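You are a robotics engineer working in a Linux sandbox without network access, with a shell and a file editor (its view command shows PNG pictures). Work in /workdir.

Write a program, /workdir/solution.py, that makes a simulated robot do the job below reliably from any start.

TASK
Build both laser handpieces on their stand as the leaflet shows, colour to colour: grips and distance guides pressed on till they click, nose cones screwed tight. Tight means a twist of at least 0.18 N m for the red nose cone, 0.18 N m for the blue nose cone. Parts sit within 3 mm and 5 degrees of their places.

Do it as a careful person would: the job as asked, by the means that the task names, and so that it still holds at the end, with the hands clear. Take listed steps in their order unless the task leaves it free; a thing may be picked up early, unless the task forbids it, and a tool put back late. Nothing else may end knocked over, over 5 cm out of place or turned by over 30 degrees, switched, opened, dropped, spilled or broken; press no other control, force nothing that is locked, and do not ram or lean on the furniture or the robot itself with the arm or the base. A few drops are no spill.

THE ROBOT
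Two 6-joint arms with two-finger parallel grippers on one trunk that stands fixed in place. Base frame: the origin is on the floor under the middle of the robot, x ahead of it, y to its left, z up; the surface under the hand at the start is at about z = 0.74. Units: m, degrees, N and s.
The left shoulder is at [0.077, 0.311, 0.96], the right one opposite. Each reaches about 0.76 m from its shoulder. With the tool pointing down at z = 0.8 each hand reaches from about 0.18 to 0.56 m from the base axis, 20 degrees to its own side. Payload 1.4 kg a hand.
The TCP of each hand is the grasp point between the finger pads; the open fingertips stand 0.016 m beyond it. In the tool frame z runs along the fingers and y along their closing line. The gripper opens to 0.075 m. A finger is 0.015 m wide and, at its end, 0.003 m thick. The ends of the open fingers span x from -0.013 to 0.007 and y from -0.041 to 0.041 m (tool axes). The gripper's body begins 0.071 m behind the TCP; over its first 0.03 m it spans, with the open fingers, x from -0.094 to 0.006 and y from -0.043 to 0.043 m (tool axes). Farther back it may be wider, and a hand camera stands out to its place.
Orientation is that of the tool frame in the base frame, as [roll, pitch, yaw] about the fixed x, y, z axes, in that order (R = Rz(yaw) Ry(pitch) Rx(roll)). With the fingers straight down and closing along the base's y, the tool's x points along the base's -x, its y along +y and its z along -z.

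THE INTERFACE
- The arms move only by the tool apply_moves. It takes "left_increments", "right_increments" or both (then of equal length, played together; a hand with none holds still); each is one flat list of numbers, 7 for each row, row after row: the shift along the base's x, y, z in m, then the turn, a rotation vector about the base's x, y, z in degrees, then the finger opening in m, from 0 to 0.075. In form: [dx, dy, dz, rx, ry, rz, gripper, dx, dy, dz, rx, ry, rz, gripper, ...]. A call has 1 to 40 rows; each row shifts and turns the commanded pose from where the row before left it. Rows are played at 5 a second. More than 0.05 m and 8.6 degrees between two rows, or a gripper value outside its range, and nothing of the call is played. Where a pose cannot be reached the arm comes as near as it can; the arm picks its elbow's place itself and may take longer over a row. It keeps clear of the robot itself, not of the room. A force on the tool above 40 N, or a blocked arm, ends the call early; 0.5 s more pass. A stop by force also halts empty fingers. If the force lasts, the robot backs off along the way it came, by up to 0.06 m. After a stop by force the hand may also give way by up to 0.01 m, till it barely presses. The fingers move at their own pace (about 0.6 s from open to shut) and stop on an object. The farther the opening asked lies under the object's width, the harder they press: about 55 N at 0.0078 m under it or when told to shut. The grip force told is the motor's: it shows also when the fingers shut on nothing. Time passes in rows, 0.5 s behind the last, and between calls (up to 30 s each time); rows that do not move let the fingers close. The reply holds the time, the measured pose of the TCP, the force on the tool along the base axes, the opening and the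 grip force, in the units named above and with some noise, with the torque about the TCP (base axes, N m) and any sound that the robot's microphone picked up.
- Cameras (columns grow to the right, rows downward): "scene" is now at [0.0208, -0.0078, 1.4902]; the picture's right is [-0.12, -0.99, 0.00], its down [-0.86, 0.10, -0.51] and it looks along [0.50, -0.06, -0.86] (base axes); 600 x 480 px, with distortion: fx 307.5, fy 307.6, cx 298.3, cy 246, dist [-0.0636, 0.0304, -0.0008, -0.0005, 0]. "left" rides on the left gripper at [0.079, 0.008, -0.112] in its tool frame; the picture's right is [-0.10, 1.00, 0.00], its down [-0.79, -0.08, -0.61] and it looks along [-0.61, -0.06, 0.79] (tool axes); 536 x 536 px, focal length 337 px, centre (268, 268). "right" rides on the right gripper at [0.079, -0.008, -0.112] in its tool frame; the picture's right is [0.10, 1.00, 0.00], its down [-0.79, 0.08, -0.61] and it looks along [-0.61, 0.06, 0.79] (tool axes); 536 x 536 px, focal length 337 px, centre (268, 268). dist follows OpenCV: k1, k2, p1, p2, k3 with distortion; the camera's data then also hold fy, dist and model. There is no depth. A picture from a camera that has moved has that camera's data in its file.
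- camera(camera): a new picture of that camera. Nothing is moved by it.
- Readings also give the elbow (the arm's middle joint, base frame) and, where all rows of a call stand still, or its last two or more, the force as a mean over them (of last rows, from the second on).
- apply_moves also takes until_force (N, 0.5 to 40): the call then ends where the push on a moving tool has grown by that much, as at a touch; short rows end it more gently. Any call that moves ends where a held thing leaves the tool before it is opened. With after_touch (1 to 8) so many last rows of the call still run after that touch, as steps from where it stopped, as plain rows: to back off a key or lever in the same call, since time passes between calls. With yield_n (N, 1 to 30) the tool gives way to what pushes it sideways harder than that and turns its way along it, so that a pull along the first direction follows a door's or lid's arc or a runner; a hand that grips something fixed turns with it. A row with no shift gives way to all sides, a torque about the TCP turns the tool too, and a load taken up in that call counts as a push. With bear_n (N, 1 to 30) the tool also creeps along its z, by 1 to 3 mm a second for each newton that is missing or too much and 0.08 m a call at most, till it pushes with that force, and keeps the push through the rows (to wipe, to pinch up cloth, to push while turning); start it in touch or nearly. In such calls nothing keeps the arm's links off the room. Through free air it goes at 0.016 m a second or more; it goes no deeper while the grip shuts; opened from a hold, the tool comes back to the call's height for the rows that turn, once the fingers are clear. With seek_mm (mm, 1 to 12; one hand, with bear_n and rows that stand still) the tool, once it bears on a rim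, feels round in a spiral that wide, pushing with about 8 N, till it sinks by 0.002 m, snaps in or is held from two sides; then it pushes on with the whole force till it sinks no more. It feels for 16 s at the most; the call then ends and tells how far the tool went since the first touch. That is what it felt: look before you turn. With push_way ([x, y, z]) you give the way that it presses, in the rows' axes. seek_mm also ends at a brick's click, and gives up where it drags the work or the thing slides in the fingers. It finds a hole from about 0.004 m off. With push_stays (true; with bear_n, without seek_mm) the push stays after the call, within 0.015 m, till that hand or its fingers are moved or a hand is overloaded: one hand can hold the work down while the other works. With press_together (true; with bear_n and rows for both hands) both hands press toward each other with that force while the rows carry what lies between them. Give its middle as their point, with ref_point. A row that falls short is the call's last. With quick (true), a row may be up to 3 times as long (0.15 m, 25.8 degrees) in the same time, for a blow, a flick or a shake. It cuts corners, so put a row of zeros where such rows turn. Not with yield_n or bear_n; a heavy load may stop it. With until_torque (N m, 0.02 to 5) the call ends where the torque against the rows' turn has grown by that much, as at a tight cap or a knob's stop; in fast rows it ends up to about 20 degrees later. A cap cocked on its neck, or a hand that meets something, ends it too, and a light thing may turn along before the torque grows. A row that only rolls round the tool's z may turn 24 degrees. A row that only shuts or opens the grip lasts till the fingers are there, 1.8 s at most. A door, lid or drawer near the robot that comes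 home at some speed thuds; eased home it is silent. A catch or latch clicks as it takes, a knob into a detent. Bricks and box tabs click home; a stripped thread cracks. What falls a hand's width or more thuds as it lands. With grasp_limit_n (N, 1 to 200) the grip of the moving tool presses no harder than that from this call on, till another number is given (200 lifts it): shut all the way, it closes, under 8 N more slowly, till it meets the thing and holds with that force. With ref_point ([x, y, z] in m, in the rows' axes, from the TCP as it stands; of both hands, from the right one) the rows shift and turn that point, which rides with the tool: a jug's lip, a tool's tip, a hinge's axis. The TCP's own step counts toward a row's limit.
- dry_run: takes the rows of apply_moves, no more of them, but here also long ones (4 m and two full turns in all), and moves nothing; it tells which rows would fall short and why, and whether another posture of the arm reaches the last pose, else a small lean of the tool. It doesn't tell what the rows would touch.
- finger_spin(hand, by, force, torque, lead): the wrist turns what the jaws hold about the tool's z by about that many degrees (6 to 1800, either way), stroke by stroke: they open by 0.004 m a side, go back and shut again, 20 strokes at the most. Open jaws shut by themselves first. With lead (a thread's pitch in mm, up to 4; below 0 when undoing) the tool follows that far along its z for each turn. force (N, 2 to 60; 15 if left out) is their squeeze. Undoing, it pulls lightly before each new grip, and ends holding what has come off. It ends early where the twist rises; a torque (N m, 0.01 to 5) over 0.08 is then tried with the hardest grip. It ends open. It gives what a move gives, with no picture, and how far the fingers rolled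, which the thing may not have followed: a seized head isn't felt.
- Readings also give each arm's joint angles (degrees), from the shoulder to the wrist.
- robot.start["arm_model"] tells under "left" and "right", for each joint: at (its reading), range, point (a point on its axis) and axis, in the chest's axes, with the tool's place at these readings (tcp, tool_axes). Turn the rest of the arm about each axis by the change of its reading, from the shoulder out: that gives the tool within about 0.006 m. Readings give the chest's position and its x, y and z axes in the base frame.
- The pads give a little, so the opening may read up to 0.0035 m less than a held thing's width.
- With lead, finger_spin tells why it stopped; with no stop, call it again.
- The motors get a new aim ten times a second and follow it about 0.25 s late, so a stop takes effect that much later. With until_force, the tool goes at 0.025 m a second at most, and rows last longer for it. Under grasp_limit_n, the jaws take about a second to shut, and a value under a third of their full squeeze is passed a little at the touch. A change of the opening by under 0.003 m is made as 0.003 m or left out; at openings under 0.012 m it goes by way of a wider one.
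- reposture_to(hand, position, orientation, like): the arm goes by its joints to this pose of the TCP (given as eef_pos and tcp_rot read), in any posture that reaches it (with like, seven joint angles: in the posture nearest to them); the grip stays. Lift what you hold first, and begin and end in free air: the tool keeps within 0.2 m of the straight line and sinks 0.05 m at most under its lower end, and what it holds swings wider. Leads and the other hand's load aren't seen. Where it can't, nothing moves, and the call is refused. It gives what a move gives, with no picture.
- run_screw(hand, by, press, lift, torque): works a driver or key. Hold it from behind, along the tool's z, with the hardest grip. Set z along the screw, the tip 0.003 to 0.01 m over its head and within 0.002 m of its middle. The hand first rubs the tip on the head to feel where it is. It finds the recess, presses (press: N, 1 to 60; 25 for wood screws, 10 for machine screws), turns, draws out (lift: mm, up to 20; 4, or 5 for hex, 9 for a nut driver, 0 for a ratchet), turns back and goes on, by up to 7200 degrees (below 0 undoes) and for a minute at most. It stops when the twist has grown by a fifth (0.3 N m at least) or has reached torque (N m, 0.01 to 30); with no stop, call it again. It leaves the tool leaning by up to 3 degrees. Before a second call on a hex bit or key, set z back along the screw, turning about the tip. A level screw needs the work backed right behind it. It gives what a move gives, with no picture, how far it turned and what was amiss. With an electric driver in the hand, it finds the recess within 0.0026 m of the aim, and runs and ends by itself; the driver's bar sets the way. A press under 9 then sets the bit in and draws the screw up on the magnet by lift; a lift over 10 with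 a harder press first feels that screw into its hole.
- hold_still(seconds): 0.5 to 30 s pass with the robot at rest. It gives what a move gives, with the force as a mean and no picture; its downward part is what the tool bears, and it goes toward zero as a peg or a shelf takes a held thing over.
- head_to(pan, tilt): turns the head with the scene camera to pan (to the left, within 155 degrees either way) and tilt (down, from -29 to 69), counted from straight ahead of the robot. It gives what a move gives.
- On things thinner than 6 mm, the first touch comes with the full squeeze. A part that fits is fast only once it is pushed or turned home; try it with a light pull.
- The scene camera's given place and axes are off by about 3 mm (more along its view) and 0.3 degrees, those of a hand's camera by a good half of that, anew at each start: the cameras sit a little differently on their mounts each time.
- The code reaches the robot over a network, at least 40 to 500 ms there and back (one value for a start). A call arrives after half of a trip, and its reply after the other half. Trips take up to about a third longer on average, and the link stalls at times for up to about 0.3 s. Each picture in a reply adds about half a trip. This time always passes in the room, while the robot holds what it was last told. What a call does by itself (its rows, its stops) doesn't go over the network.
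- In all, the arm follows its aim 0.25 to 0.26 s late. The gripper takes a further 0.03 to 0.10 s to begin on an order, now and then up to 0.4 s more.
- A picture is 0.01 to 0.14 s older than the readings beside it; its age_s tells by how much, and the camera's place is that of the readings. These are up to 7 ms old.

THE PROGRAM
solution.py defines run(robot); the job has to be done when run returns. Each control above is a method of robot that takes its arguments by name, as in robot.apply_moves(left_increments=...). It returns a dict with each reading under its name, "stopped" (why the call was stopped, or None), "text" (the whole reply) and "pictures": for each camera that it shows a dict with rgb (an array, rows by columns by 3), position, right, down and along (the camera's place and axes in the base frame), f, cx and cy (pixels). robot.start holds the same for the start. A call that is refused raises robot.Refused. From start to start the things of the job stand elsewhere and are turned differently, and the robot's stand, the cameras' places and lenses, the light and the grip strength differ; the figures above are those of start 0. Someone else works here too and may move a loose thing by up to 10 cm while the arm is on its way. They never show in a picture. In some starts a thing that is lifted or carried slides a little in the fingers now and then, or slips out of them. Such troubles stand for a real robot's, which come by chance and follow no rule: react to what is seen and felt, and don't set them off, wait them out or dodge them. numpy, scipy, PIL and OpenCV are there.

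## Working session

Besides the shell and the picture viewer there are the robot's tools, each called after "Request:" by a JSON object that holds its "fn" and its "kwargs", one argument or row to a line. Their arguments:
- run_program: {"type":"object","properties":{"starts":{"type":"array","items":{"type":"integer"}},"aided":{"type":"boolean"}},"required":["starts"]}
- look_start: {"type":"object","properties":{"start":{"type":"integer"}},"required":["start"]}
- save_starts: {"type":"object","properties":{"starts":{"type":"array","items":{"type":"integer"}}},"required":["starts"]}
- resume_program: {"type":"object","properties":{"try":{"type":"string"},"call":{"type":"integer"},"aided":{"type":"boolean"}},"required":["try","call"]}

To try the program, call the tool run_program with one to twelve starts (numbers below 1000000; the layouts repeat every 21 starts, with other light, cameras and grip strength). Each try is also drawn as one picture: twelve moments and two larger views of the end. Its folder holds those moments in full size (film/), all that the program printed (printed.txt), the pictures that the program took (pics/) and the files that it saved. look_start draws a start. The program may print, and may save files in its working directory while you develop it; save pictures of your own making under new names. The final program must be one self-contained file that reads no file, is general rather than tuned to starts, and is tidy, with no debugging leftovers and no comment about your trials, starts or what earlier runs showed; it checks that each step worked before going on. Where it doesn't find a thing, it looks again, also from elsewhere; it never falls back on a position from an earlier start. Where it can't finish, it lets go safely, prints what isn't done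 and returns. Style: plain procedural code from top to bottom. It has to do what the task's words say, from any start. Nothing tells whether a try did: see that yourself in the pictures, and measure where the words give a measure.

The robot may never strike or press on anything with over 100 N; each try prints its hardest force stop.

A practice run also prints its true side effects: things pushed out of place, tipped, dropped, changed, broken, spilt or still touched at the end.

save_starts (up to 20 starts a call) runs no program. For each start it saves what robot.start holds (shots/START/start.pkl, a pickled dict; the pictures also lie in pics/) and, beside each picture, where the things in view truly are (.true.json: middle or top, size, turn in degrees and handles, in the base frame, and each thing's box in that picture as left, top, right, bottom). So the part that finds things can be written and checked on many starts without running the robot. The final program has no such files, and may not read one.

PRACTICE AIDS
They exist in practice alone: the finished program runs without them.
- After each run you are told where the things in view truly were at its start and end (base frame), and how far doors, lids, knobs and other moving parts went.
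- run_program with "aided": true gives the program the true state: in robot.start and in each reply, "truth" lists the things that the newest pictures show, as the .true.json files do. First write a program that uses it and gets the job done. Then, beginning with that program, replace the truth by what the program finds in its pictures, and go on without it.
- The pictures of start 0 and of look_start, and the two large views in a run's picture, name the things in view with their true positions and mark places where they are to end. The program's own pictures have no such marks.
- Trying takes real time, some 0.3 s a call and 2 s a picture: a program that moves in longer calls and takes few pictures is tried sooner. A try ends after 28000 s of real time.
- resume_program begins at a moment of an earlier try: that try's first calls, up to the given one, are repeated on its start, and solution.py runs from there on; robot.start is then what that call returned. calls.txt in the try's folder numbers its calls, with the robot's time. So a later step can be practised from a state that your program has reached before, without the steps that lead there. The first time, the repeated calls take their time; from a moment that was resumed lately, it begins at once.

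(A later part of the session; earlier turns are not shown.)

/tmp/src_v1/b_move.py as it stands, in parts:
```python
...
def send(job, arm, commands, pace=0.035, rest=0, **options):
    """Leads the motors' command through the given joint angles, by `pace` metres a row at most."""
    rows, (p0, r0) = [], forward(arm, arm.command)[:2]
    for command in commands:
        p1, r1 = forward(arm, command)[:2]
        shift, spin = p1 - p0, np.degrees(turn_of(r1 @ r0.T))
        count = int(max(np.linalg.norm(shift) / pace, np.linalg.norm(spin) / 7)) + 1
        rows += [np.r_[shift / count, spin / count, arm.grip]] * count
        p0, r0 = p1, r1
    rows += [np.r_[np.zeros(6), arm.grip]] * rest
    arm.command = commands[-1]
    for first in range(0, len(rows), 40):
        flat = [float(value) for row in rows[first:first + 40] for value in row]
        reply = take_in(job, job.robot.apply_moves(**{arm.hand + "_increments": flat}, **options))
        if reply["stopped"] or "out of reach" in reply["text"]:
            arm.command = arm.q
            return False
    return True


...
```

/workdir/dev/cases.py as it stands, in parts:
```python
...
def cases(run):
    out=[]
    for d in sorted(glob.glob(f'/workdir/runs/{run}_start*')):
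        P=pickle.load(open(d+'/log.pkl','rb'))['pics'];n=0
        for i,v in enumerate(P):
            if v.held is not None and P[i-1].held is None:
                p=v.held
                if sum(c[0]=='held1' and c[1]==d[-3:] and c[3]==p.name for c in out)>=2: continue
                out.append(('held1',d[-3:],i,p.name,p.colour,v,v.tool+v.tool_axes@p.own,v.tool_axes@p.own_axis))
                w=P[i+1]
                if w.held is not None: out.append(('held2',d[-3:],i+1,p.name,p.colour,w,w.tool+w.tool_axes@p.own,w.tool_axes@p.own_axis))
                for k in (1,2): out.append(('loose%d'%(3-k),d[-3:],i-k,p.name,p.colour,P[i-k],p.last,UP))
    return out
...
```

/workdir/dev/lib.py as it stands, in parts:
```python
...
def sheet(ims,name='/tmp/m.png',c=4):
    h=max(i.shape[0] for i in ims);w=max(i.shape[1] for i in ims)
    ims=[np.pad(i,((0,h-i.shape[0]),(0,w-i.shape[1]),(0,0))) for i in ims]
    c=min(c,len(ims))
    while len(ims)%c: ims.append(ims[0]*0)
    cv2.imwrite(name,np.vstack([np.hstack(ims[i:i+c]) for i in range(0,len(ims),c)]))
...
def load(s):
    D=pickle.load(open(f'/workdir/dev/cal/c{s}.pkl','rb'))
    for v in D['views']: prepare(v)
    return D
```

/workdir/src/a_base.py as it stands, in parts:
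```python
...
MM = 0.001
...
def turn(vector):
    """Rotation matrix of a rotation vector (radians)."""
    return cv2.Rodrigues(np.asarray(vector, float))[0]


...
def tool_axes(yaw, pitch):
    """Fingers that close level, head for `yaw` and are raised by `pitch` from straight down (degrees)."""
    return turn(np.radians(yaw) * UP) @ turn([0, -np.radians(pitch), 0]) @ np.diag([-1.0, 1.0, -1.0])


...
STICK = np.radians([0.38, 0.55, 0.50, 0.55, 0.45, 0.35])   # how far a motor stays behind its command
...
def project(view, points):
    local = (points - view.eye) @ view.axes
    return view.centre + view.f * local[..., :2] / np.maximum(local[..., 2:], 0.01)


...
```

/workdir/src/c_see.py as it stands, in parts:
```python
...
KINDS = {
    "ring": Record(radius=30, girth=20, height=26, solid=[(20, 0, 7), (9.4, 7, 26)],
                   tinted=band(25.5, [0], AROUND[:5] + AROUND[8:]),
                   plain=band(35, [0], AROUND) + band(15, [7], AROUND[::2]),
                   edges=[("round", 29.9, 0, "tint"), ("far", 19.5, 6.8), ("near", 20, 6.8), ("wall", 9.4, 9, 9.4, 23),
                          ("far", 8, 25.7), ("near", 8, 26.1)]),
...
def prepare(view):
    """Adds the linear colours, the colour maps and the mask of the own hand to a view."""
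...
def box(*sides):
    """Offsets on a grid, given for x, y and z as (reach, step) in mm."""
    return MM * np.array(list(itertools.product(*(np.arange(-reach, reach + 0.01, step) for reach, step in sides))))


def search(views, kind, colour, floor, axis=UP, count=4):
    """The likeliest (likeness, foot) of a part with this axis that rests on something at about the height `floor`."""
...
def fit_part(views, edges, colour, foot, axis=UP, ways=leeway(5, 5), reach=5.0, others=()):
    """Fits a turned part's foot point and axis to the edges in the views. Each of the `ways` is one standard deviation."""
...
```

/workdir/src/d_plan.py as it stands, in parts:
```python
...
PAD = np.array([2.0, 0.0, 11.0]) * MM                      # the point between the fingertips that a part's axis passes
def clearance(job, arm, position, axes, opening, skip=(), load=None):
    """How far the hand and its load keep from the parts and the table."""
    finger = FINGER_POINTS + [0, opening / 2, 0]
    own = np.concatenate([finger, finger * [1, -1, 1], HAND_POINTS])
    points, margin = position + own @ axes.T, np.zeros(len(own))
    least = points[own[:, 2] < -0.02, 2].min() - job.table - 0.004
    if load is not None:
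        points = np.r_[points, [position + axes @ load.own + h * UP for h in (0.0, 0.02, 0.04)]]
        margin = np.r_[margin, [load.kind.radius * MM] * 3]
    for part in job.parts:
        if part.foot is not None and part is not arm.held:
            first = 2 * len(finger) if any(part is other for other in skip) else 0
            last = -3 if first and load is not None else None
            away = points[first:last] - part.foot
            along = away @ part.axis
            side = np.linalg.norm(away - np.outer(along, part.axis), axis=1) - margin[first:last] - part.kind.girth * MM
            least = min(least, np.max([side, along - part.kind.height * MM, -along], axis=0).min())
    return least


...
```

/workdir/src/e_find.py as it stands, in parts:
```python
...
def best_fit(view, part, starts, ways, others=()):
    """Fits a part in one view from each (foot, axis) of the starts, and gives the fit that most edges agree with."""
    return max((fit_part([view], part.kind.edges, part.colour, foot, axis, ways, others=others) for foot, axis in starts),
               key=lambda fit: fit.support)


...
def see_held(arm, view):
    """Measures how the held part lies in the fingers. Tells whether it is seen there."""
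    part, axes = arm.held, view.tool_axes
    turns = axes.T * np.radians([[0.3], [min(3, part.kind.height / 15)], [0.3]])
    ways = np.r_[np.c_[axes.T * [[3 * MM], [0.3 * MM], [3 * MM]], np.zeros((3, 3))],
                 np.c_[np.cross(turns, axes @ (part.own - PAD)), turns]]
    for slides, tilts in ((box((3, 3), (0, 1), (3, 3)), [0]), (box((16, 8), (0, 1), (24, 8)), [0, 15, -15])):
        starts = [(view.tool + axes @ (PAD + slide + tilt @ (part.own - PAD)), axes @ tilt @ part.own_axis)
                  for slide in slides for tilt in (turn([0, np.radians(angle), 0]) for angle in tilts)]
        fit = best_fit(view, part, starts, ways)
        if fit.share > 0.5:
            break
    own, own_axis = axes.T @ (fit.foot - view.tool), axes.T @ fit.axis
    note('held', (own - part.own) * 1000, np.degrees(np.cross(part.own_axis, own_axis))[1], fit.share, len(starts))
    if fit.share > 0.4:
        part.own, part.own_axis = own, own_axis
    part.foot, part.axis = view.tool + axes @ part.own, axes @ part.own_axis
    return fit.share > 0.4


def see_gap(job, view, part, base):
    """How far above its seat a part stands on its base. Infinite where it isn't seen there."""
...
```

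View /tmp/m.png

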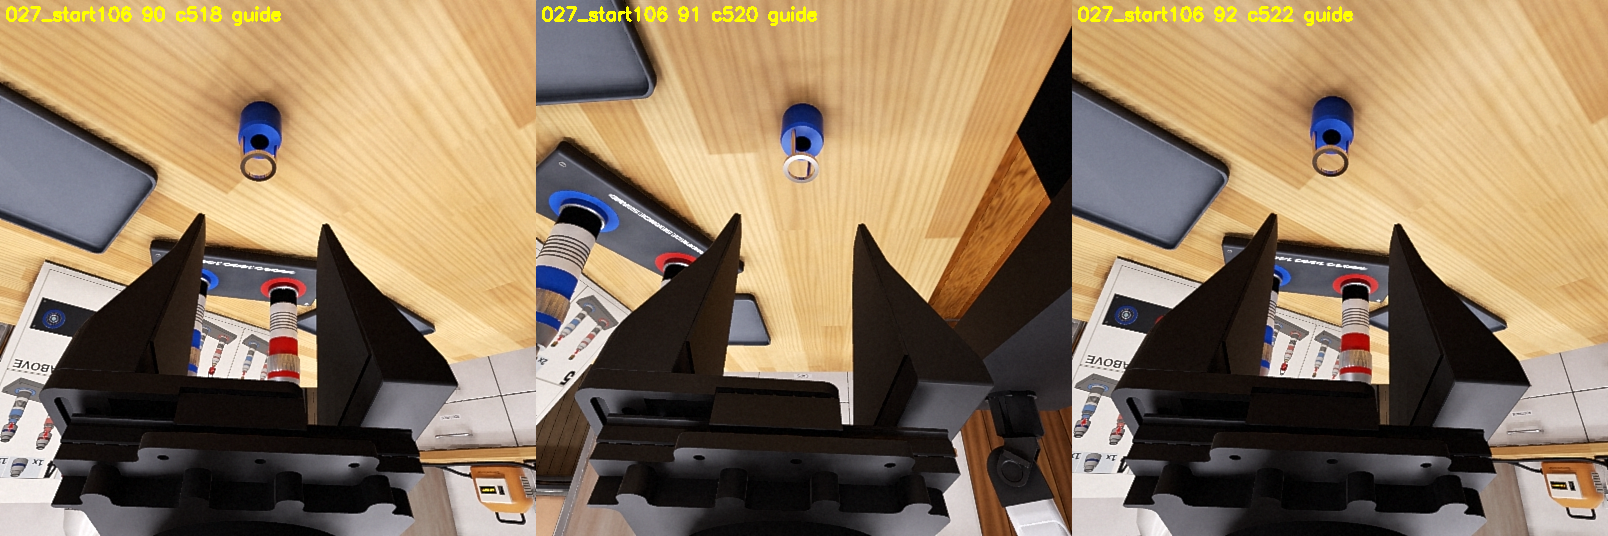

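```bash
cd /workdir && cat > /tmp/a.py <<'E'
exec(open('/workdir/dev/lib.py').read())
for s,name,col in ((106,'guide','blue'),(109,'tip','gold'),(110,'tip','gold'),(108,'guide','blue')):
    L=pickle.load(open(f'runs/027_start{s}/log.pkl','rb'))['pics']
    i=max(k for k,v in enumerate(L) if v.held is not None)+1
    V=[prepare(v) for v in L[i:i+4]];K=KINDS[name]
    for views in (V[:1],V[1:]):
        for sc,f in search(views,K,col,0.743)[:2]:
            g=fit_part(views,K.edges,col,f);print(s,i,len(views),'%.2f'%sc,f*1000,g.foot*1000,'%.2f %.0f'%(g.share,g.support))
E
python3 /tmp/a.py
```

```text
106 90 1 0.67 [ 354.   -101.33  744.  ] [ 351.56 -103.17  747.81] 0.39 46
106 90 1 0.40 [ 344. -116.  753.] [ 344.07 -115.02  752.7 ] 0.15 17
106 90 3 0.67 [ 350.86 -102.    745.71] [ 349.88 -104.12  746.23] 0.32 114
106 90 3 0.42 [581.14 -41.14 743.57] [577.04 -41.39 746.75] 0.23 35
109 74 1 0.15 [221.45  27.72 738.31] [220.5   27.7  738.29] 0.02 1
109 74 1 0.14 [ 628.16 -207.68  745.68] [ 627.09 -204.5   744.14] 0.30 27
109 74 3 0.17 [ 628.25 -237.42  745.25] [ 627.29 -236.23  743.75] 0.15 12
109 74 3 0.15 [575.12 139.63 744.56] [569.1  133.73 749.55] 0.31 66
110 75 1 0.10 [ 761.15 -278.22  747.58] [ 763.56 -276.31  748.98] 0.15 12
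110 75 1 0.08 [ 739.59 -184.75  744.74] [ 744.26 -180.8   750.85] 0.47 42
110 75 3 0.27 [692.5  190.83 743.25] [689.77 191.76 744.52] 0.28 50
110 75 3 0.24 [595.35 144.78 747.55] [594.84 146.63 746.59] 0.13 12
108 99 1 0.62 [322.    98.86 738.86] [319.61 100.79 743.84] 0.39 45
108 99 1 0.44 [456.29  -4.86 741.43] [458.52  -4.36 743.65] 0.30 35
108 99 3 0.62 [319.   101.9  742.95] [316.88 103.82 742.01] 0.31 109
108 99 3 0.37 [451.4  -0.2 743.4] [455.37  -1.02 739.63] 0.19 63
```

```bash
cd /workdir && cat > /tmp/z.py <<'E'
exec(open('/workdir/dev/lib.py').read())
ims=[]
for a in sys.argv[1:]:
    run,idx=a.split(':')
    L=pickle.load(open(glob.glob('/workdir/runs/'+run)[0]+'/log.pkl','rb'))
    for i in idx.split(','):
        v=L['pics'][int(i)];c=project(v,v.tool+v.tool_axes@PAD)+[0,-15];k=4;size=100
        M=np.array([[-k,0,k*(c[0]+size/2)],[0,-k,k*(c[1]+size/2)]])
        im=np.uint8(255*(cv2.warpAffine(v.rgb[...,::-1],M,(size*k,size*k),flags=cv2.INTER_CUBIC)/255.)**0.7)
        cv2.putText(im,f'{run[-3:]} {i} c{v.call}',(5,20),0,0.6,(0,255,255),2);ims.append(im)
sheet(ims,c=4)
E
python3 /tmp/z.py 027_start110:65,66,68,70,72,74 027_start109:72,73; awk '/===== tip/{p=1} p' runs/027_start110/printed.txt | tr -s ' ' | grep -v there | cut -c1-110 | head -75
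```

```text
===== tip gold
plan 4.79 left 40 -41.73 -15.66
route 0.03
route 0.03
loose [ 1.61 -1.5 -0.45] 0.80 0.77
loose [-0.07 -0.07 -0. ] 0.65 0.63
grasp [-0.96 1.01 -3.33]
held [-3.04 -0.18 1.04] 0.80 0.99 9
route 0.03
held [ 0.12 0.02 -0.23] 0.49 0.99 9
stack cone [-0.22 -0.41 1. ] 0.86 132.26
 down e [ 0.06 0.69 15.69] t [-0.3 -0.1] F [ 1.7 -0.9 0.4] w 16.1
 down e [-0.16 0.25 13.3 ] t [-0.4 0. ] F [ 1.3 -0.6 1.8] w 16.1
 down e [ 0.5 0.25 12.11] t [-0.8 0. ] F [2.4 0.8 0.4] w 16.1
 down e [-0.45 -0.35 8.61] t [-0.9 0.1] F [ 1.6 -0.5 0.9] w 16.1
 down e [ 0.34 -0.34 7.02] t [-1. 0.1] F [-0.2 0. 1.8] w 16.1
 down e [-0.67 -0.01 1.41] t [-0.3 0.1] F [-1.7 -0.1 1.1] w 16.1
 down e [-0.05 -0.01 -0.68] t [-0.3 0.1] F [-0.2 -0.1 1. ] w 16.1
 down e [ 0.37 -0.01 -0.96] t [-0.4 0.1] F [-3. -0.4 1.8] w 16.1
 down e [ 1.29 -0.01 -0.96] t [-0.5 0.1] F [-1.3 -0.1 2.7] w 16.1
 feel0.0 e [ 1.22 -0.43 -1.46] t [-0.5 0.3] F [-3.9 -1.2 4.5] w 16.1
 feel0.0 e [ 1.22 -0.04 -1.57] t [-0.5 0.4] F [-2.9 -0.9 7.1] w 16.1
 feel1.0 e [ 4.22 -0.18 -2.99] t [-0.9 0.4] F [-1.2 -0.6 5.9] w 16.1
 feel1.5 e [ 4.09 -0.82 -3.19] t [-0.9 0.5] F [-2. -0.4 6. ] w 16.1
 feel2.0 e [ 4. -0.63 -3.51] t [-0.9 0.7] F [-2.6 -0.4 7.9] w 16.1
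 press5 e [ 4.26 -0.48 -2.96] t [-0.9 0.6] F [-2.5 -0.3 3.7] w 16.1
 press1 e [ 4.14 -0.17 -1.63] t [-0.8 0.6] F [-0.7 -0.8 0. ] w 16.1
stack cone [-0.84 0.05 -0.36] 0.86 116.69
gap [-0.03 0.02 8.69] 0.53 ([0.487, 0.18], -62.0, 2, [0.903, 0.92])
 press0 e [ 3.25 0.15 -1.6 ] t [-0.5 0.5] F [-0.9 -0.1 -1.3] w 16.1
held [ 0.65 -0.04 -0.94] 0.24 0.99 9
stack cone [ 0.15 -0.24 0.86] 0.82 125.53
 down e [-0.56 0.58 9.13] t [-0.1 0.1] F [ 0.9 -0.1 0. ] w 16.1
 down e [-0.29 0.64 6.66] t [-0.5 0.1] F [2. 0.7 0.7] w 16.1
 down e [-0.85 -0.44 3.28] t [-0.7 0.1] F [ 3.2 -0.2 0.3] w 16.1
 down e [ 0.2 -0.42 0.32] t [-0.7 0.1] F [ 1.8 -0. 1.1] w 16.1
 down e [ 0.51 -0.42 -0.89] t [-0.7 0.1] F [-3.2 -0.9 1.6] w 16.1
 down e [ 2.18 -0.25 -2.03] t [-0.8 0.1] F [-2.4 -1.1 0.9] w 16.1
 feel0.0 e [ 2.19 -0.25 -2.68] t [-0.8 0.1] F [-1.5 -0.5 3. ] w 16.1
 feel0.0 e [ 2.39 -0.22 -3.25] t [-0.7 0.1] F [-1.6 0.2 6.5] w 16.1
 feel1.0 e [ 3.73 -0.72 -3.41] t [-1. 0.3] F [-2.6 0.3 6.3] w 16.1
 feel1.5 e [ 3.95 -0.32 -3.42] t [-1. 0.4] F [-2. 0.2 7.4] w 16.1
 feel2.0 e [ 3.74 -0.59 -3.72] t [-1.3 0.8] F [-2.8 -0.4 6. ] w 16.1
 press5 e [ 3.68 0.26 -3.11] t [-1.2 0.5] F [-2.3 -0. 3.6] w 16.1
 press1 e [ 3.37 0.95 -2.05] t [-1. 0.4] F [-1.7 0.1 -0.2] w 16.1
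stack cone [ 0.05 0.89 -0.59] 0.83 112.67
gap [-0.03 0.02 8.45] 0.51 ([0.486, 0.18], -63.0, 3, [0.903, 0.92])
 press0 e [ 2.25 1.14 -1.06] t [-0.6 0.3] F [-1. -0.8 -1.4] w 16.1
held [-0.21 0.06 0.36] 0.04 0.98 9
stack cone [-0.34 -0.79 0.01] 0.82 125.53
 down e [-1.59 1.46 6.11] t [ 0.6 -0. ] F [ 0.3 -0.8 0.8] w 16.1
 down e [0.13 0.83 5.69] t [ 0.2 -0.1] F [-0.2 -0.4 0.6] w 16.1
 down e [-0.01 -0.22 1.83] t [-0.1 0.2] F [0.3 0.5 1.4] w 16.1
 down e [-0.1 -0.35 0.24] t [0.1 0.2] F [-0.7 -0.7 1.8] w 16.1
 down e [ 1.26 -0.36 -0.93] t [-0.3 0.3] F [-0.3 -0.8 1.1] w 16.1
 down e [ 2.16 -0.24 -1.44] t [-0.5 0.3] F [ 0.3 -0.2 2.2] w 16.1
 down e [ 2.38 -0.3 -1.64] t [-0.6 0.3] F [ 0. -1.2 2.1] w 16.1
 feel0.0 e [ 2.24 -0.31 -2.28] t [-0.6 0.2] F [-1.6 -1.2 2.4] w 16.1
 feel0.0 e [ 2.12 -0.3 -2.89] t [-0.5 0.2] F [-2.2 -0.1 4.9] w 16.1
 feel1.0 e [ 3.61 -0.33 -2.66] t [-0.9 0.2] F [-1. -0.4 5.9] w 16.1
 feel1.5 e [ 3.54 -0.57 -2.78] t [-0.9 0.4] F [-0.5 -0. 5.3] w 16.1
 feel2.0 e [ 3.35 -0.74 -3.17] t [-1.1 0.4] F [-3.2 -0.6 6.1] w 16.1
 press5 e [ 3.28 1. -2.48] t [-1. 0.7] F [-0.9 0.2 2.8] w 16.1
 press1 e [ 2.48 1.43 -1.3 ] t [-0.7 0.5] F [-0.9 -0. 0.2] w 16.1
stack cone [0.32 1.15 0.09] 0.81 110.76
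gap [0.08 0.23 5.98] 0.64 ([0.486, 0.181], -63.0, 3, [0.903, 0.92])
 press0 e [ 1.96 1.56 -0.7 ] t [-0.4 0.5] F [-0.3 -0.3 -1.1] w 16.1
held [ 0.24 -0.07 -0.34] -0.05 0.99 9
stack cone [ 0.15 -1.18 0.46] 0.88 134.33
 down e [-0.88 0.38 5.76] t [-0.6 -0.3] F [ 2.5 -0. 0.8] w 16.1
 down e [0.5 0.37 5.17] t [-1.1 -0.3] F [ 1.8 0.2 -0.2] w 16.1
 down e [-0.37 0.31 2.72] t [-1. -0.3] F [1.4 0.6 1. ] w 16.1
 down e [-0.19 -1.26 -0.88] t [-1.1 -0.4] F [-2.4 0.1 0.8] w 16.1
 down e [-0.11 -1.24 -0.8 ] t [-1.1 -0.4] F [-1.2 0.4 1.4] w 16.1
 down e [-0.07 -1.18 -0.8 ] t [-1.1 -0.4] F [-2. 0.8 1.8] w 16.1
```

View /tmp/m.png

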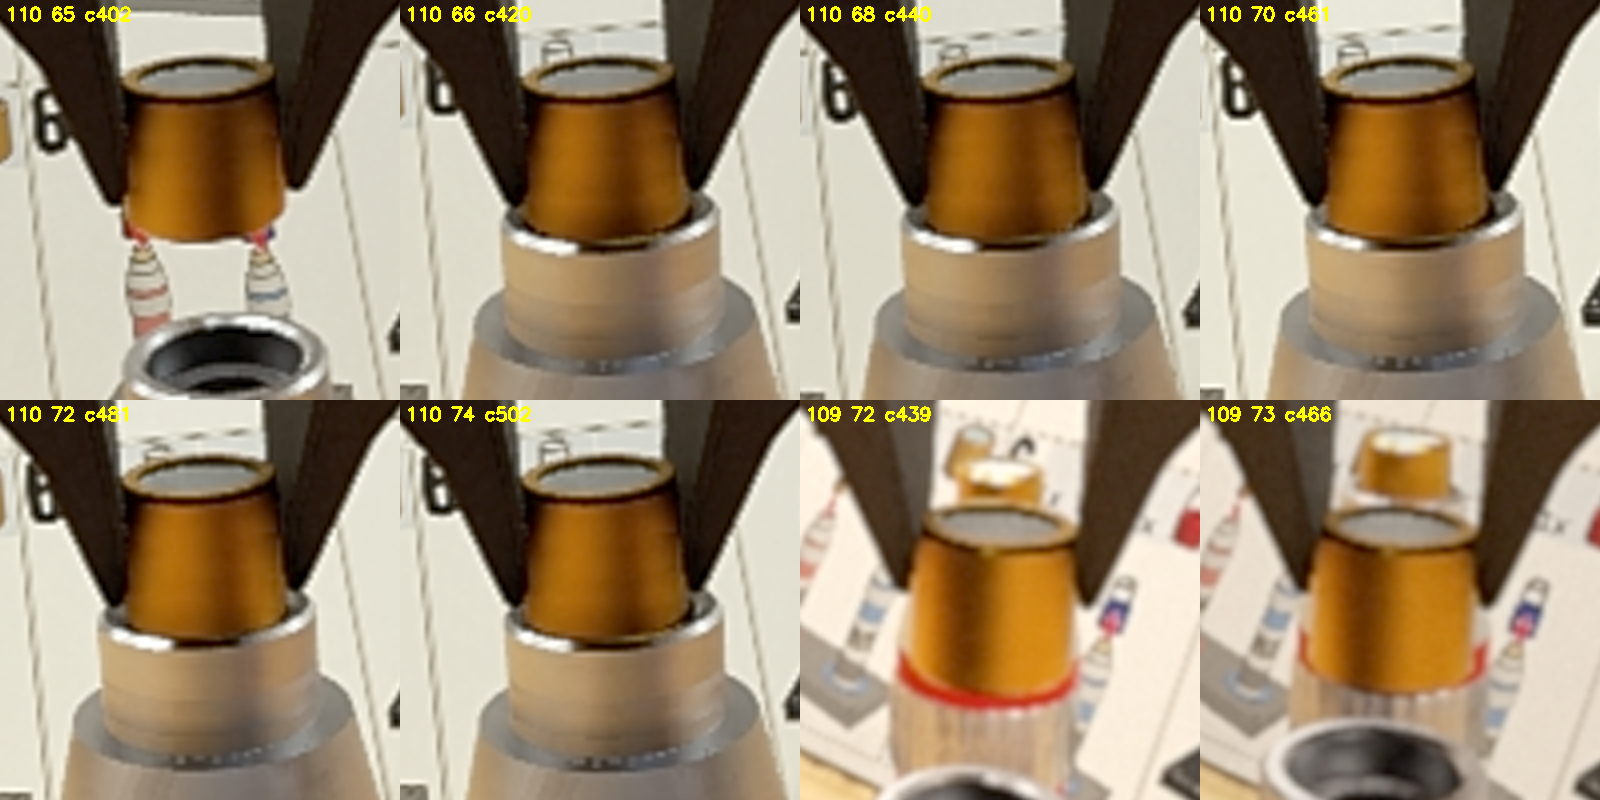

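```bash
cd /workdir && python3 - <<'E'
import glob,re,numpy as np,collections
np.set_printoptions(precision=1,suppress=True,linewidth=200)
G=collections.defaultdict(list)
for d in sorted(glob.glob('runs/027_start*')):
    for l in open(d+'/printed.txt'):
        if l.startswith('====='): cur=l.split()[1]
        if l.startswith('grasp'): G[cur].append([float(x) for x in l.split('[')[1].split(']')[0].split()])
for k,v in G.items():
    v=np.array(v);print(k,'xy',np.sort(np.linalg.norm(v[:,:2],axis=1))[-5:],'z',np.sort(v[:,2]))
E
for s in 101 102 103 104 105 107 111; do grep -B0 "^stroke " runs/027_start$s/printed.txt | awk '{printf "%s/%d ", $2,$3} END{print ""}' | sed 's/0.12\///g' | cut -c1-400; done; grep "^stroke " runs/027_start101/printed.txt | tail -5 | cut -c1-200
```

```text
grip xy [0.7 0.8 0.9 0.9 1. ] z [-1.2 -1.1 -0.9 -0.9 -0.8 -0.8 -0.8 -0.8 -0.7 -0.7 -0.6 -0.6 -0.5 -0.3 -0.2 -0.1  0.   0.1  0.1  0.2  0.3  0.7  0.8  1. ]
focus xy [0.9 1.  1.  1.  1.1] z [-1.  -0.9 -0.9 -0.6 -0.6 -0.5 -0.3 -0.3 -0.3 -0.3 -0.2 -0.1  0.   0.1  0.1  0.1  0.2  0.2  0.2  0.3  0.4  0.4  0.5  0.6  0.6  0.8  0.9]
cone xy [1.  1.  1.1 1.1 2.1] z [-1.4 -0.9 -0.9 -0.5 -0.5 -0.5 -0.4 -0.4 -0.4 -0.3 -0.2 -0.2  0.   0.2  0.3  0.3  0.4  0.5  0.8  0.8  1.1  1.1]
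tip xy [1.  1.  1.1 1.1 1.4] z [-3.3 -1.  -0.9 -0.8 -0.7 -0.6 -0.5 -0.5 -0.5 -0.2  0.   0.2  0.2  0.3  0.3  0.3  0.4  0.5  0.6  0.6  0.8]
guide xy [0.9 1.  1.  1.1 1.1] z [-0.6 -0.5 -0.4 -0.2 -0.2 -0.1  0.1  0.1  0.2  0.2  0.3  0.3  0.3  0.3  0.4  0.4  0.4  0.6  0.8]
96 /0 85 /0 6 /0 8 /0 6 /0 10 /0 5 /0 10 /0 6 /0 2 /0 5 /0 15 /0 5 /0 14 96 95 /0 4 /0 4 /0 4 /0 5 /0 6 /0 5 95 /0 8 /0 4 /0 10 /0 10 /0 7 /0 6 /0 7 /0 3 /0 6 95 /0 95 /0 40 /0 4 /0 14 /0 4 /0 9 /0 8 /0 4 /0 3 /0 3 /0 10 95 /0 5 /0 0.36/37 /0 0.36/1 /0 131 131 132 131 133 131 131 131 /0 34 /0 0.36/3 /0 0.36/4 
119 /0 118 118 118 118 118 118 117 118 /0 27 /0 0.36/5 /0 0.36/3 /0 132 131 131 131 131 131 132 131 /0 29 /0 0.36/10 /0 0.36/2 
107 /0 72 /0 74 /0 88 /0 72 107 /0 82 106 107 /0 21 /0 81 108 /0 56 /0 0.36/14 /0 0.36/3 /0 132 131 131 131 131 131 131 131 /0 34 /0 0.36/8 /0 0.36/2 
132 /0 100 130 131 131 131 132 /0 100 /0 95 /0 0.36/16 /0 0.36/2 /0 134 131 132 131 131 132 132 131 /0 28 /0 0.36/10 /0 0.36/3 
90 /0 65 90 /0 68 /0 48 /0 51 /0 47 /0 41 89 /0 67 /0 67 /0 74 /0 25 90 /0 50 /0 54 /0 50 /0 0.36/22 /0 0.36/3 /0 132 132 131 131 131 132 132 131 /0 29 /0 0.36/10 /0 0.36/2 
118 119 /0 118 118 118 118 118 118 118 /0 24 /0 0.36/4 /0 0.36/1 /0 131 132 131 131 131 131 131 131 /0 35 /0 0.36/11 /0 0.36/4 
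131 131 132 131 133 132 132 132 /0 31 /0 0.36/9 /0 0.36/1 /0 95 /0 75 /0 66 /0 130 /0 46 131 /0 113 /0 78 /0 80 /0 70 /0 14 /0 71 /0 69 /0 0.36/49 /0 0.36/3 
stroke 0.12 131.53 924.40 0.05 38.10 ([0.464, -0.001], 37.0, 0, [0.853, 0.905]) ([0.464, -0.001], -112.0, 0, [0.767, 0.864])
stroke 0.12 131.73 1056.13 0.03 37.80 ([0.464, -0.001], -93.0, 0, [0.852, 0.905]) ([0.464, -0.001], -112.0, 0, [0.767, 0.864])
stroke 0.12 34.73 1090.86 -0.10 37.60 ([0.464, 0.0], -128.0, 0, [0.852, 0.904]) ([0.464, -0.001], -113.0, 0, [0.767, 0.864])
stroke 0.36 3.40 1094.26 -0.14 38.10 ([0.464, -0.001], -132.0, 0, [0.852, 0.904]) ([0.464, -0.001], -114.0, 0, [0.767, 0.864])
stroke 0.36 4.08 1098.34 -0.21 37.80 ([0.464, -0.001], -137.0, 0, [0.852, 0.904]) ([0.464, -0.001], -115.0, 0, [0.767, 0.864])
```

```bash
cd /workdir && cat > /tmp/scr.py <<'E'
import glob,re,sys
for d in sorted(glob.glob(f'/workdir/runs/{sys.argv[1]}_start*')):
    out=[];seq=[]
    def flush():
        if seq:
            r0=seq[0][0]-seq[0][1];o=[(-(a-b-r0)+180)%360-180 for a,b,_,_ in seq]
            out.append(f"n{len(seq)-1} "+' '.join(f"{x:.0f}({s[2]:.0f}/{s[3]})" for x,s in list(zip(o,seq))[-4:])+f' grip{seq[-1][1]-seq[0][1]:.0f}')
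    for l in open(d+'/printed.txt'):
        y=re.findall(r'\], (-?[\d.]+), \d+, \[',l)
        if l.startswith('strokes') and len(y)==2: flush();seq=[(float(y[0]),float(y[1]),0,'')]
        if l.startswith('stroke ') and len(y)==2: seq.append((float(y[0]),float(y[1]),float(l.split()[2]),l.split()[4]))
    flush();print(d[-3:],' | '.join(out))
E
python3 /tmp/scr.py 027; grep -h "torque grew" runs/027_start101/printed.txt | tail -3 | cut -c1-300
```

```text
100 
101 n48 -27(96/0.08) -21(5/-0.09) 14(37/-0.17) 14(2/-0.11) grip-3 | n11 -27(132/0.03) 7(35/-0.10) 10(3/-0.14) 14(4/-0.21) grip-3
102 n12 -15(118/0.08) 12(28/-0.12) 18(5/-0.20) 20(3/-0.17) grip-2 | n11 -24(132/0.07) 5(30/-0.06) 14(10/-0.11) 16(3/-0.06) grip-3
103 n15 -48(108/0.04) 9(57/-0.08) 22(15/-0.15) 24(3/-0.29) grip-3 | n11 -28(131/0.04) 8(35/-0.10) 13(9/-0.06) 14(2/-0.09) grip-4
104 n11 -88(101/-0.06) 7(96/-0.11) 22(17/-0.10) 20(2/-0.20) grip-3 | n11 -23(132/0.06) 5(29/-0.04) 13(10/-0.10) 16(3/-0.20) grip-4
105 n19 -55(54/-0.10) -5(50/-0.08) 16(22/-0.16) 19(3/-0.16) grip-2 | n11 -24(132/0.03) 6(30/-0.07) 13(10/-0.05) 14(2/-0.10) grip-4
106 n13 -10(119/0.05) 12(22/-0.12) 19(10/-0.12) 22(4/-0.10) grip-4 | n11 -26(132/0.06) 8(34/-0.09) 14(8/-0.08) 14(3/-0.13) grip-3
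107 n12 -10(119/0.11) 16(25/-0.12) 19(4/-0.28) 20(2/-0.12) grip-2 | n11 -29(131/0.06) 7(36/-0.06) 15(12/-0.07) 17(5/-0.17) grip-5
108 n11 -26(132/0.02) 10(36/-0.10) 14(7/-0.13) 17(3/-0.18) grip-3 | n11 -26(132/0.04) 7(34/-0.08) 16(12/-0.03) 17(3/-0.21) grip-4
109 n11 -30(131/0.03) 13(43/-0.09) 18(7/-0.15) 23(7/-0.14) grip-2 | n11 -27(132/0.06) 7(34/-0.05) 15(11/-0.11) 19(4/-0.10) grip-3
110 n11 -22(132/0.05) 6(28/-0.16) 12(9/-0.08) 14(3/-0.31) grip-4 | n11 -20(132/0.06) 1(21/-0.02) 16(16/-0.13) 17(2/-0.12) grip-2
111 n11 -23(132/0.05) 7(31/-0.08) 15(10/-0.10) 17(2/-0.05) grip-3 | n15 -103(71/-0.09) -33(70/-0.04) 15(49/-0.08) 19(4/-0.09) grip-1
   #605 stopped in row 8 (left hand): the torque grew by the amount asked; the commanded pose is now the measured one
   #609 stopped in row 3 (left hand): the torque grew by the amount asked; the commanded pose is now the measured one
   #613 stopped in row 3 (left hand): the torque grew by the amount asked; the commanded pose is now the measured one
```

```bash
cd /workdir && for s in 101 102 107 108; do grep -B4 -A3 "can't take that pose" runs/027_start$s/printed.txt | tr -s ' ' | cut -c1-130; echo; done; sed -n 417,421p runs/027_start101/calls.txt;  sed -n 226,232p runs/027_start107/calls.txt; sed -n 508,512p runs/027_start108/calls.txt
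```

```text
stroke 0.12 3.79 657.62 -0.07 38.30 ([0.58, 0.011], -51.0, 0, [0.855, 0.907]) ([0.579, 0.011], -114.0, 0, [0.767, 0.864])
 #413 stopped in row 3 (left hand): the torque grew by the amount asked; the commanded pose is now the measured one
stroke 0.12 6.26 663.88 -0.07 38.10 ([0.58, 0.011], -57.0, 0, [0.855, 0.907]) ([0.579, 0.011], -114.0, 0, [0.767, 0.864])
stroke 0.12 95.59 759.48 0.04 37.60 ([0.579, 0.01], -153.0, 0, [0.854, 0.906]) ([0.579, 0.01], -114.0, 0, [0.767, 0.864])
 #419 left hand out of reach, approached as far as the arm can: row 1 (row 1: the arm can't take that pose from this posture; shor
stroke 0.12 95.24 854.72 0.09 37.80 ([0.579, 0.01], 112.0, 0, [0.854, 0.906]) ([0.579, 0.01], -114.0, 0, [0.767, 0.864])
 #435 stopped in row 10 (left hand): the torque grew by the amount asked; the commanded pose is now the measured one
stroke 0.12 40.14 894.86 -0.05 37.80 ([0.58, 0.011], 72.0, 0, [0.853, 0.905]) ([0.579, 0.011], -114.0, 0, [0.767, 0.864])

route 0.03
stack grip [-1.03 0.11 -0.33] 0.92 97.05
stack grip [ 0.36 -0.11 -0.43] 0.89 160.04
stroke 0.12 119.71 119.71 0.07 37.80 ([0.556, 0.041], 126.0, 0, [0.858, 0.91]) ([0.557, 0.041], -109.0, 0, [0.767, 0.864])
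 #266 left hand out of reach, approached as far as the arm can: row 1 (row 1: the arm can't take that pose from this posture; shor
stroke 0.12 118.00 237.71 0.09 38.10 ([0.556, 0.041], 8.0, 0, [0.857, 0.909]) ([0.556, 0.041], -109.0, 0, [0.767, 0.864])
stroke 0.12 118.42 356.13 0.10 38.10 ([0.556, 0.041], -111.0, 0, [0.856, 0.908]) ([0.556, 0.041], -109.0, 0, [0.767, 0.864])
stroke 0.12 118.04 474.18 0.09 37.80 ([0.556, 0.041], 131.0, 0, [0.856, 0.908]) ([0.556, 0.041], -109.0, 0, [0.767, 0.864])

stack grip [-0.47 -0.02 -0.08] 0.88 82.22
stack grip [-0.42 0.41 -0.32] 0.87 152.81
stroke 0.12 118.69 118.69 0.07 37.60 ([0.566, 0.049], 149.0, 0, [0.858, 0.91]) ([0.566, 0.049], -115.0, 0, [0.767, 0.864])
stroke 0.12 119.54 238.23 0.08 38.10 ([0.566, 0.049], 29.0, 0, [0.857, 0.909]) ([0.566, 0.049], -115.0, 0, [0.767, 0.864])
 #229 left hand out of reach, approached as far as the arm can: row 1 (row 1: the arm can't take that pose from this posture; shor
stroke 0.12 118.30 356.53 0.07 37.80 ([0.566, 0.049], -90.0, 0, [0.856, 0.908]) ([0.566, 0.049], -115.0, 0, [0.767, 0.864])
stroke 0.12 118.70 475.23 0.09 37.60 ([0.566, 0.049], 151.0, 0, [0.856, 0.908]) ([0.566, 0.049], -115.0, 0, [0.767, 0.864])
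stroke 0.12 118.57 593.80 0.01 38.10 ([0.566, 0.049], 33.0, 0, [0.855, 0.907]) ([0.566, 0.049], -115.0, 0, [0.767, 0.864])

put down [ 346.22 -109.18 753.22] [0.02 0.01 1. ]
route 0.03
 press3 e [-1.27 -1.71 9.94] t [0.6 0.5] F [-0.4 -0.4 4.2] w 31.3
 press3 e [-1.28 -1.71 9.85] t [0.6 0.5] F [-0.4 0.3 3.8] w 31.3
 #510 right hand out of reach, approached as far as the arm can: row 1 (row 1: the arm can't take that pose from this posture; sho
route 0.11
route 0.13
route 0.14

417 597.6 s apply_moves
418 603.5 s apply_moves
419 605.3 s apply_moves
420 609.2 s apply_moves
421 610.4 s apply_moves
226 378.1 s apply_moves
227 380.0 s apply_moves
228 387.8 s apply_moves
229 389.8 s apply_moves
230 394.6 s apply_moves
231 396.1 s apply_moves
232 397.2 s apply_moves
508 881.3 s apply_moves
509 882.5 s apply_moves
510 883.9 s apply_moves
511 886.7 s apply_moves
512 888.9 s apply_moves
```

```bash
cd /workdir && cp -r src /tmp/src_v27 && python3 - <<'E'
def sub(p,*pairs):
    s=open(p).read()
    for a,b in pairs:
        assert s.count(a)==1,(p,a,s.count(a));s=s.replace(a,b)
    open(p,'w').write(s)
sub('src/b_move.py',
('''        if reply["stopped"] or "out of reach" in reply["text"]:
            arm.command = arm.q
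            return False
''','''        if reply["stopped"] or "out of reach" in reply["text"]:
            arm.command = arm.q if reply["stopped"] else np.clip(arm.command, arm.q - STICK, arm.q + STICK)
            return False
'''))
sub('src/d_plan.py',
('''    """How far the hand and its load keep from the parts and the table."""''','''    """How far the hand and its load keep from the parts, the table and the arm's own foot."""'''),
('''    least = points[own[:, 2] < -0.02, 2].min() - job.table - 0.004
''','''    eye = position + axes @ arm.eye - arm.points[0]
    least = min(points[own[:, 2] < -0.02, 2].min() - job.table - 0.004,
                np.linalg.norm(eye[:2]) - np.interp(eye[2], [-0.04, 0.01], [0.165, 0.09]))
'''))
sub('src/e_find.py',
('''    part, axes = arm.held, view.tool_axes
    turns = axes.T * np.radians([[0.3], [min(3, part.kind.height / 15)], [0.3]])
    ways = np.r_[np.c_[axes.T * [[3 * MM], [0.3 * MM], [3 * MM]], np.zeros((3, 3))],
                 np.c_[np.cross(turns, axes @ (part.own - PAD)), turns]]
    for slides, tilts in ((box((3, 3), (0, 1), (3, 3)), [0]), (box((16, 8), (0, 1), (24, 8)), [0, 15, -15])):
        starts = [(view.tool + axes @ (PAD + slide + tilt @ (part.own - PAD)), axes @ tilt @ part.own_axis)
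                  for slide in slides for tilt in (turn([0, np.radians(angle), 0]) for angle in tilts)]
        fit = best_fit(view, part, starts, ways)
        if fit.share > 0.5:
            break
    own, own_axis = axes.T @ (fit.foot - view.tool), axes.T @ fit.axis
    note('held', (own - part.own) * 1000, np.degrees(np.cross(part.own_axis, own_axis))[1], fit.share, len(starts))
    if fit.share > 0.4:
        part.own, part.own_axis = own, own_axis
    part.foot, part.axis = view.tool + axes @ part.own, axes @ part.own_axis
    return fit.share > 0.4
''','''    part, axes = arm.held, view.tool_axes
    pad, lever, axis, across = view.tool + axes @ PAD, axes @ (part.own - PAD), axes @ part.own_axis, axes[:, 1]
    frame = np.array([np.cross(across, axis), across, axis])
    turns = frame * np.radians([[0.3], [min(3, part.kind.height / 15)], [0.3]])
    ways = np.r_[np.c_[frame * [[MM], [0.3 * MM], [3 * MM]], np.zeros((3, 3))], np.c_[np.cross(turns, lever), turns]]
    fit = None
    for slides, angles in ((box((0, 1), (0, 1), (4, 2)), [0]), (box((6, 6), (0, 1), (24, 4)), [0, 10, -10, 22, -22])):
        tilts = [turn(np.radians(angle) * across) for angle in angles]
        found = best_fit(view, part, [(pad + slide + tilt @ lever, tilt @ axis) for slide in slides @ frame for tilt in tilts], ways)
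        fit = found if fit is None or found.share > fit.share + 0.12 else fit
        if fit.share > 0.65:
            break
    own, own_axis = axes.T @ (fit.foot - view.tool), axes.T @ fit.axis
    note('held', frame @ axes @ (own - part.own) * 1000, np.degrees(np.cross(part.own_axis, own_axis))[1], fit.share, len(slides))
    if fit.share > 0.42:
        part.own, part.own_axis = own, own_axis
    part.foot, part.axis = view.tool + axes @ part.own, axes @ part.own_axis
    return fit.share > 0.42
'''))
E
cat > /tmp/a.py <<'E'
exec(open('/workdir/dev/lib.py').read())
import copy
C=pickle.load(open('/tmp/cases.pkl','rb'));out=[]
def note(*a): out.append(a)
last=None;t=time.time();D={}
for case,s,i,name,colour,v,foot,axis in C:
    if case=='held1':
        part=copy.copy(v.held);part.kind=KINDS[name];arm=Record(held=part)
    if case[0]=='h':
        see_held(arm,prepare(copy.copy(v)));o=out[-1];D.setdefault((name,case),[]).append(np.r_[o[1],o[2:]])
for k,a in sorted(D.items()):
    a=np.array(a);print(k,'mean',a[:,:4].mean(0),'sd',a[:,:4].std(0),'max',np.abs(a[:,:4]).max(0),'share',a[:,4].min().round(2),'wide',(a[:,5]>5).sum())
print(time.time()-t)
E
python3 /tmp/a.py
```

```text
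('cone', 'held1') mean [ 1.58 -0.1   1.05 -0.97] sd [0.7  0.06 0.9  0.53] max [3.09 0.23 3.   2.76] share 0.61 wide 1
('cone', 'held2') mean [ 0.11 -0.03  0.01 -0.07] sd [0.17 0.05 0.16 0.2 ] max [0.55 0.12 0.52 0.51] share 0.64 wide 1
('focus', 'held1') mean [ 0.92  0.15  0.1  -0.46] sd [0.85 0.11 0.8  1.35] max [2.34 0.32 2.25 3.19] share 0.68 wide 0
('focus', 'held2') mean [ 0.24  0.04 -0.13  0.29] sd [0.48 0.08 0.28 1.2 ] max [1.54 0.24 0.77 2.84] share 0.78 wide 0
('grip', 'held1') mean [ 0.78 -0.19  2.02 -0.45] sd [0.82 0.29 1.4  0.54] max [2.72 0.71 5.66 1.61] share 0.61 wide 1
('grip', 'held2') mean [ 0.26 -0.01 -0.51  0.16] sd [0.33 0.1  0.6  0.26] max [0.82 0.26 2.83 0.77] share 0.67 wide 0
('guide', 'held1') mean [0.55 0.12 0.67 0.29] sd [0.66 0.06 0.89 1.65] max [1.49 0.21 2.57 6.46] share 0.79 wide 0
('guide', 'held2') mean [ 0.61  0.03 -0.19 -0.06] sd [0.46 0.05 0.22 0.29] max [1.79 0.16 0.86 0.74] share 0.85 wide 0
('tip', 'held1') mean [0.23 0.13 0.66 0.58] sd [0.65 0.09 0.97 1.13] max [1.23 0.25 3.05 1.82] share 0.82 wide 0
('tip', 'held2') mean [ 0.12  0.03 -0.03  0.07] sd [0.61 0.07 0.63 1.01] max [1.21 0.18 1.19 2.02] share 0.79 wide 0
17.02857518196106
```

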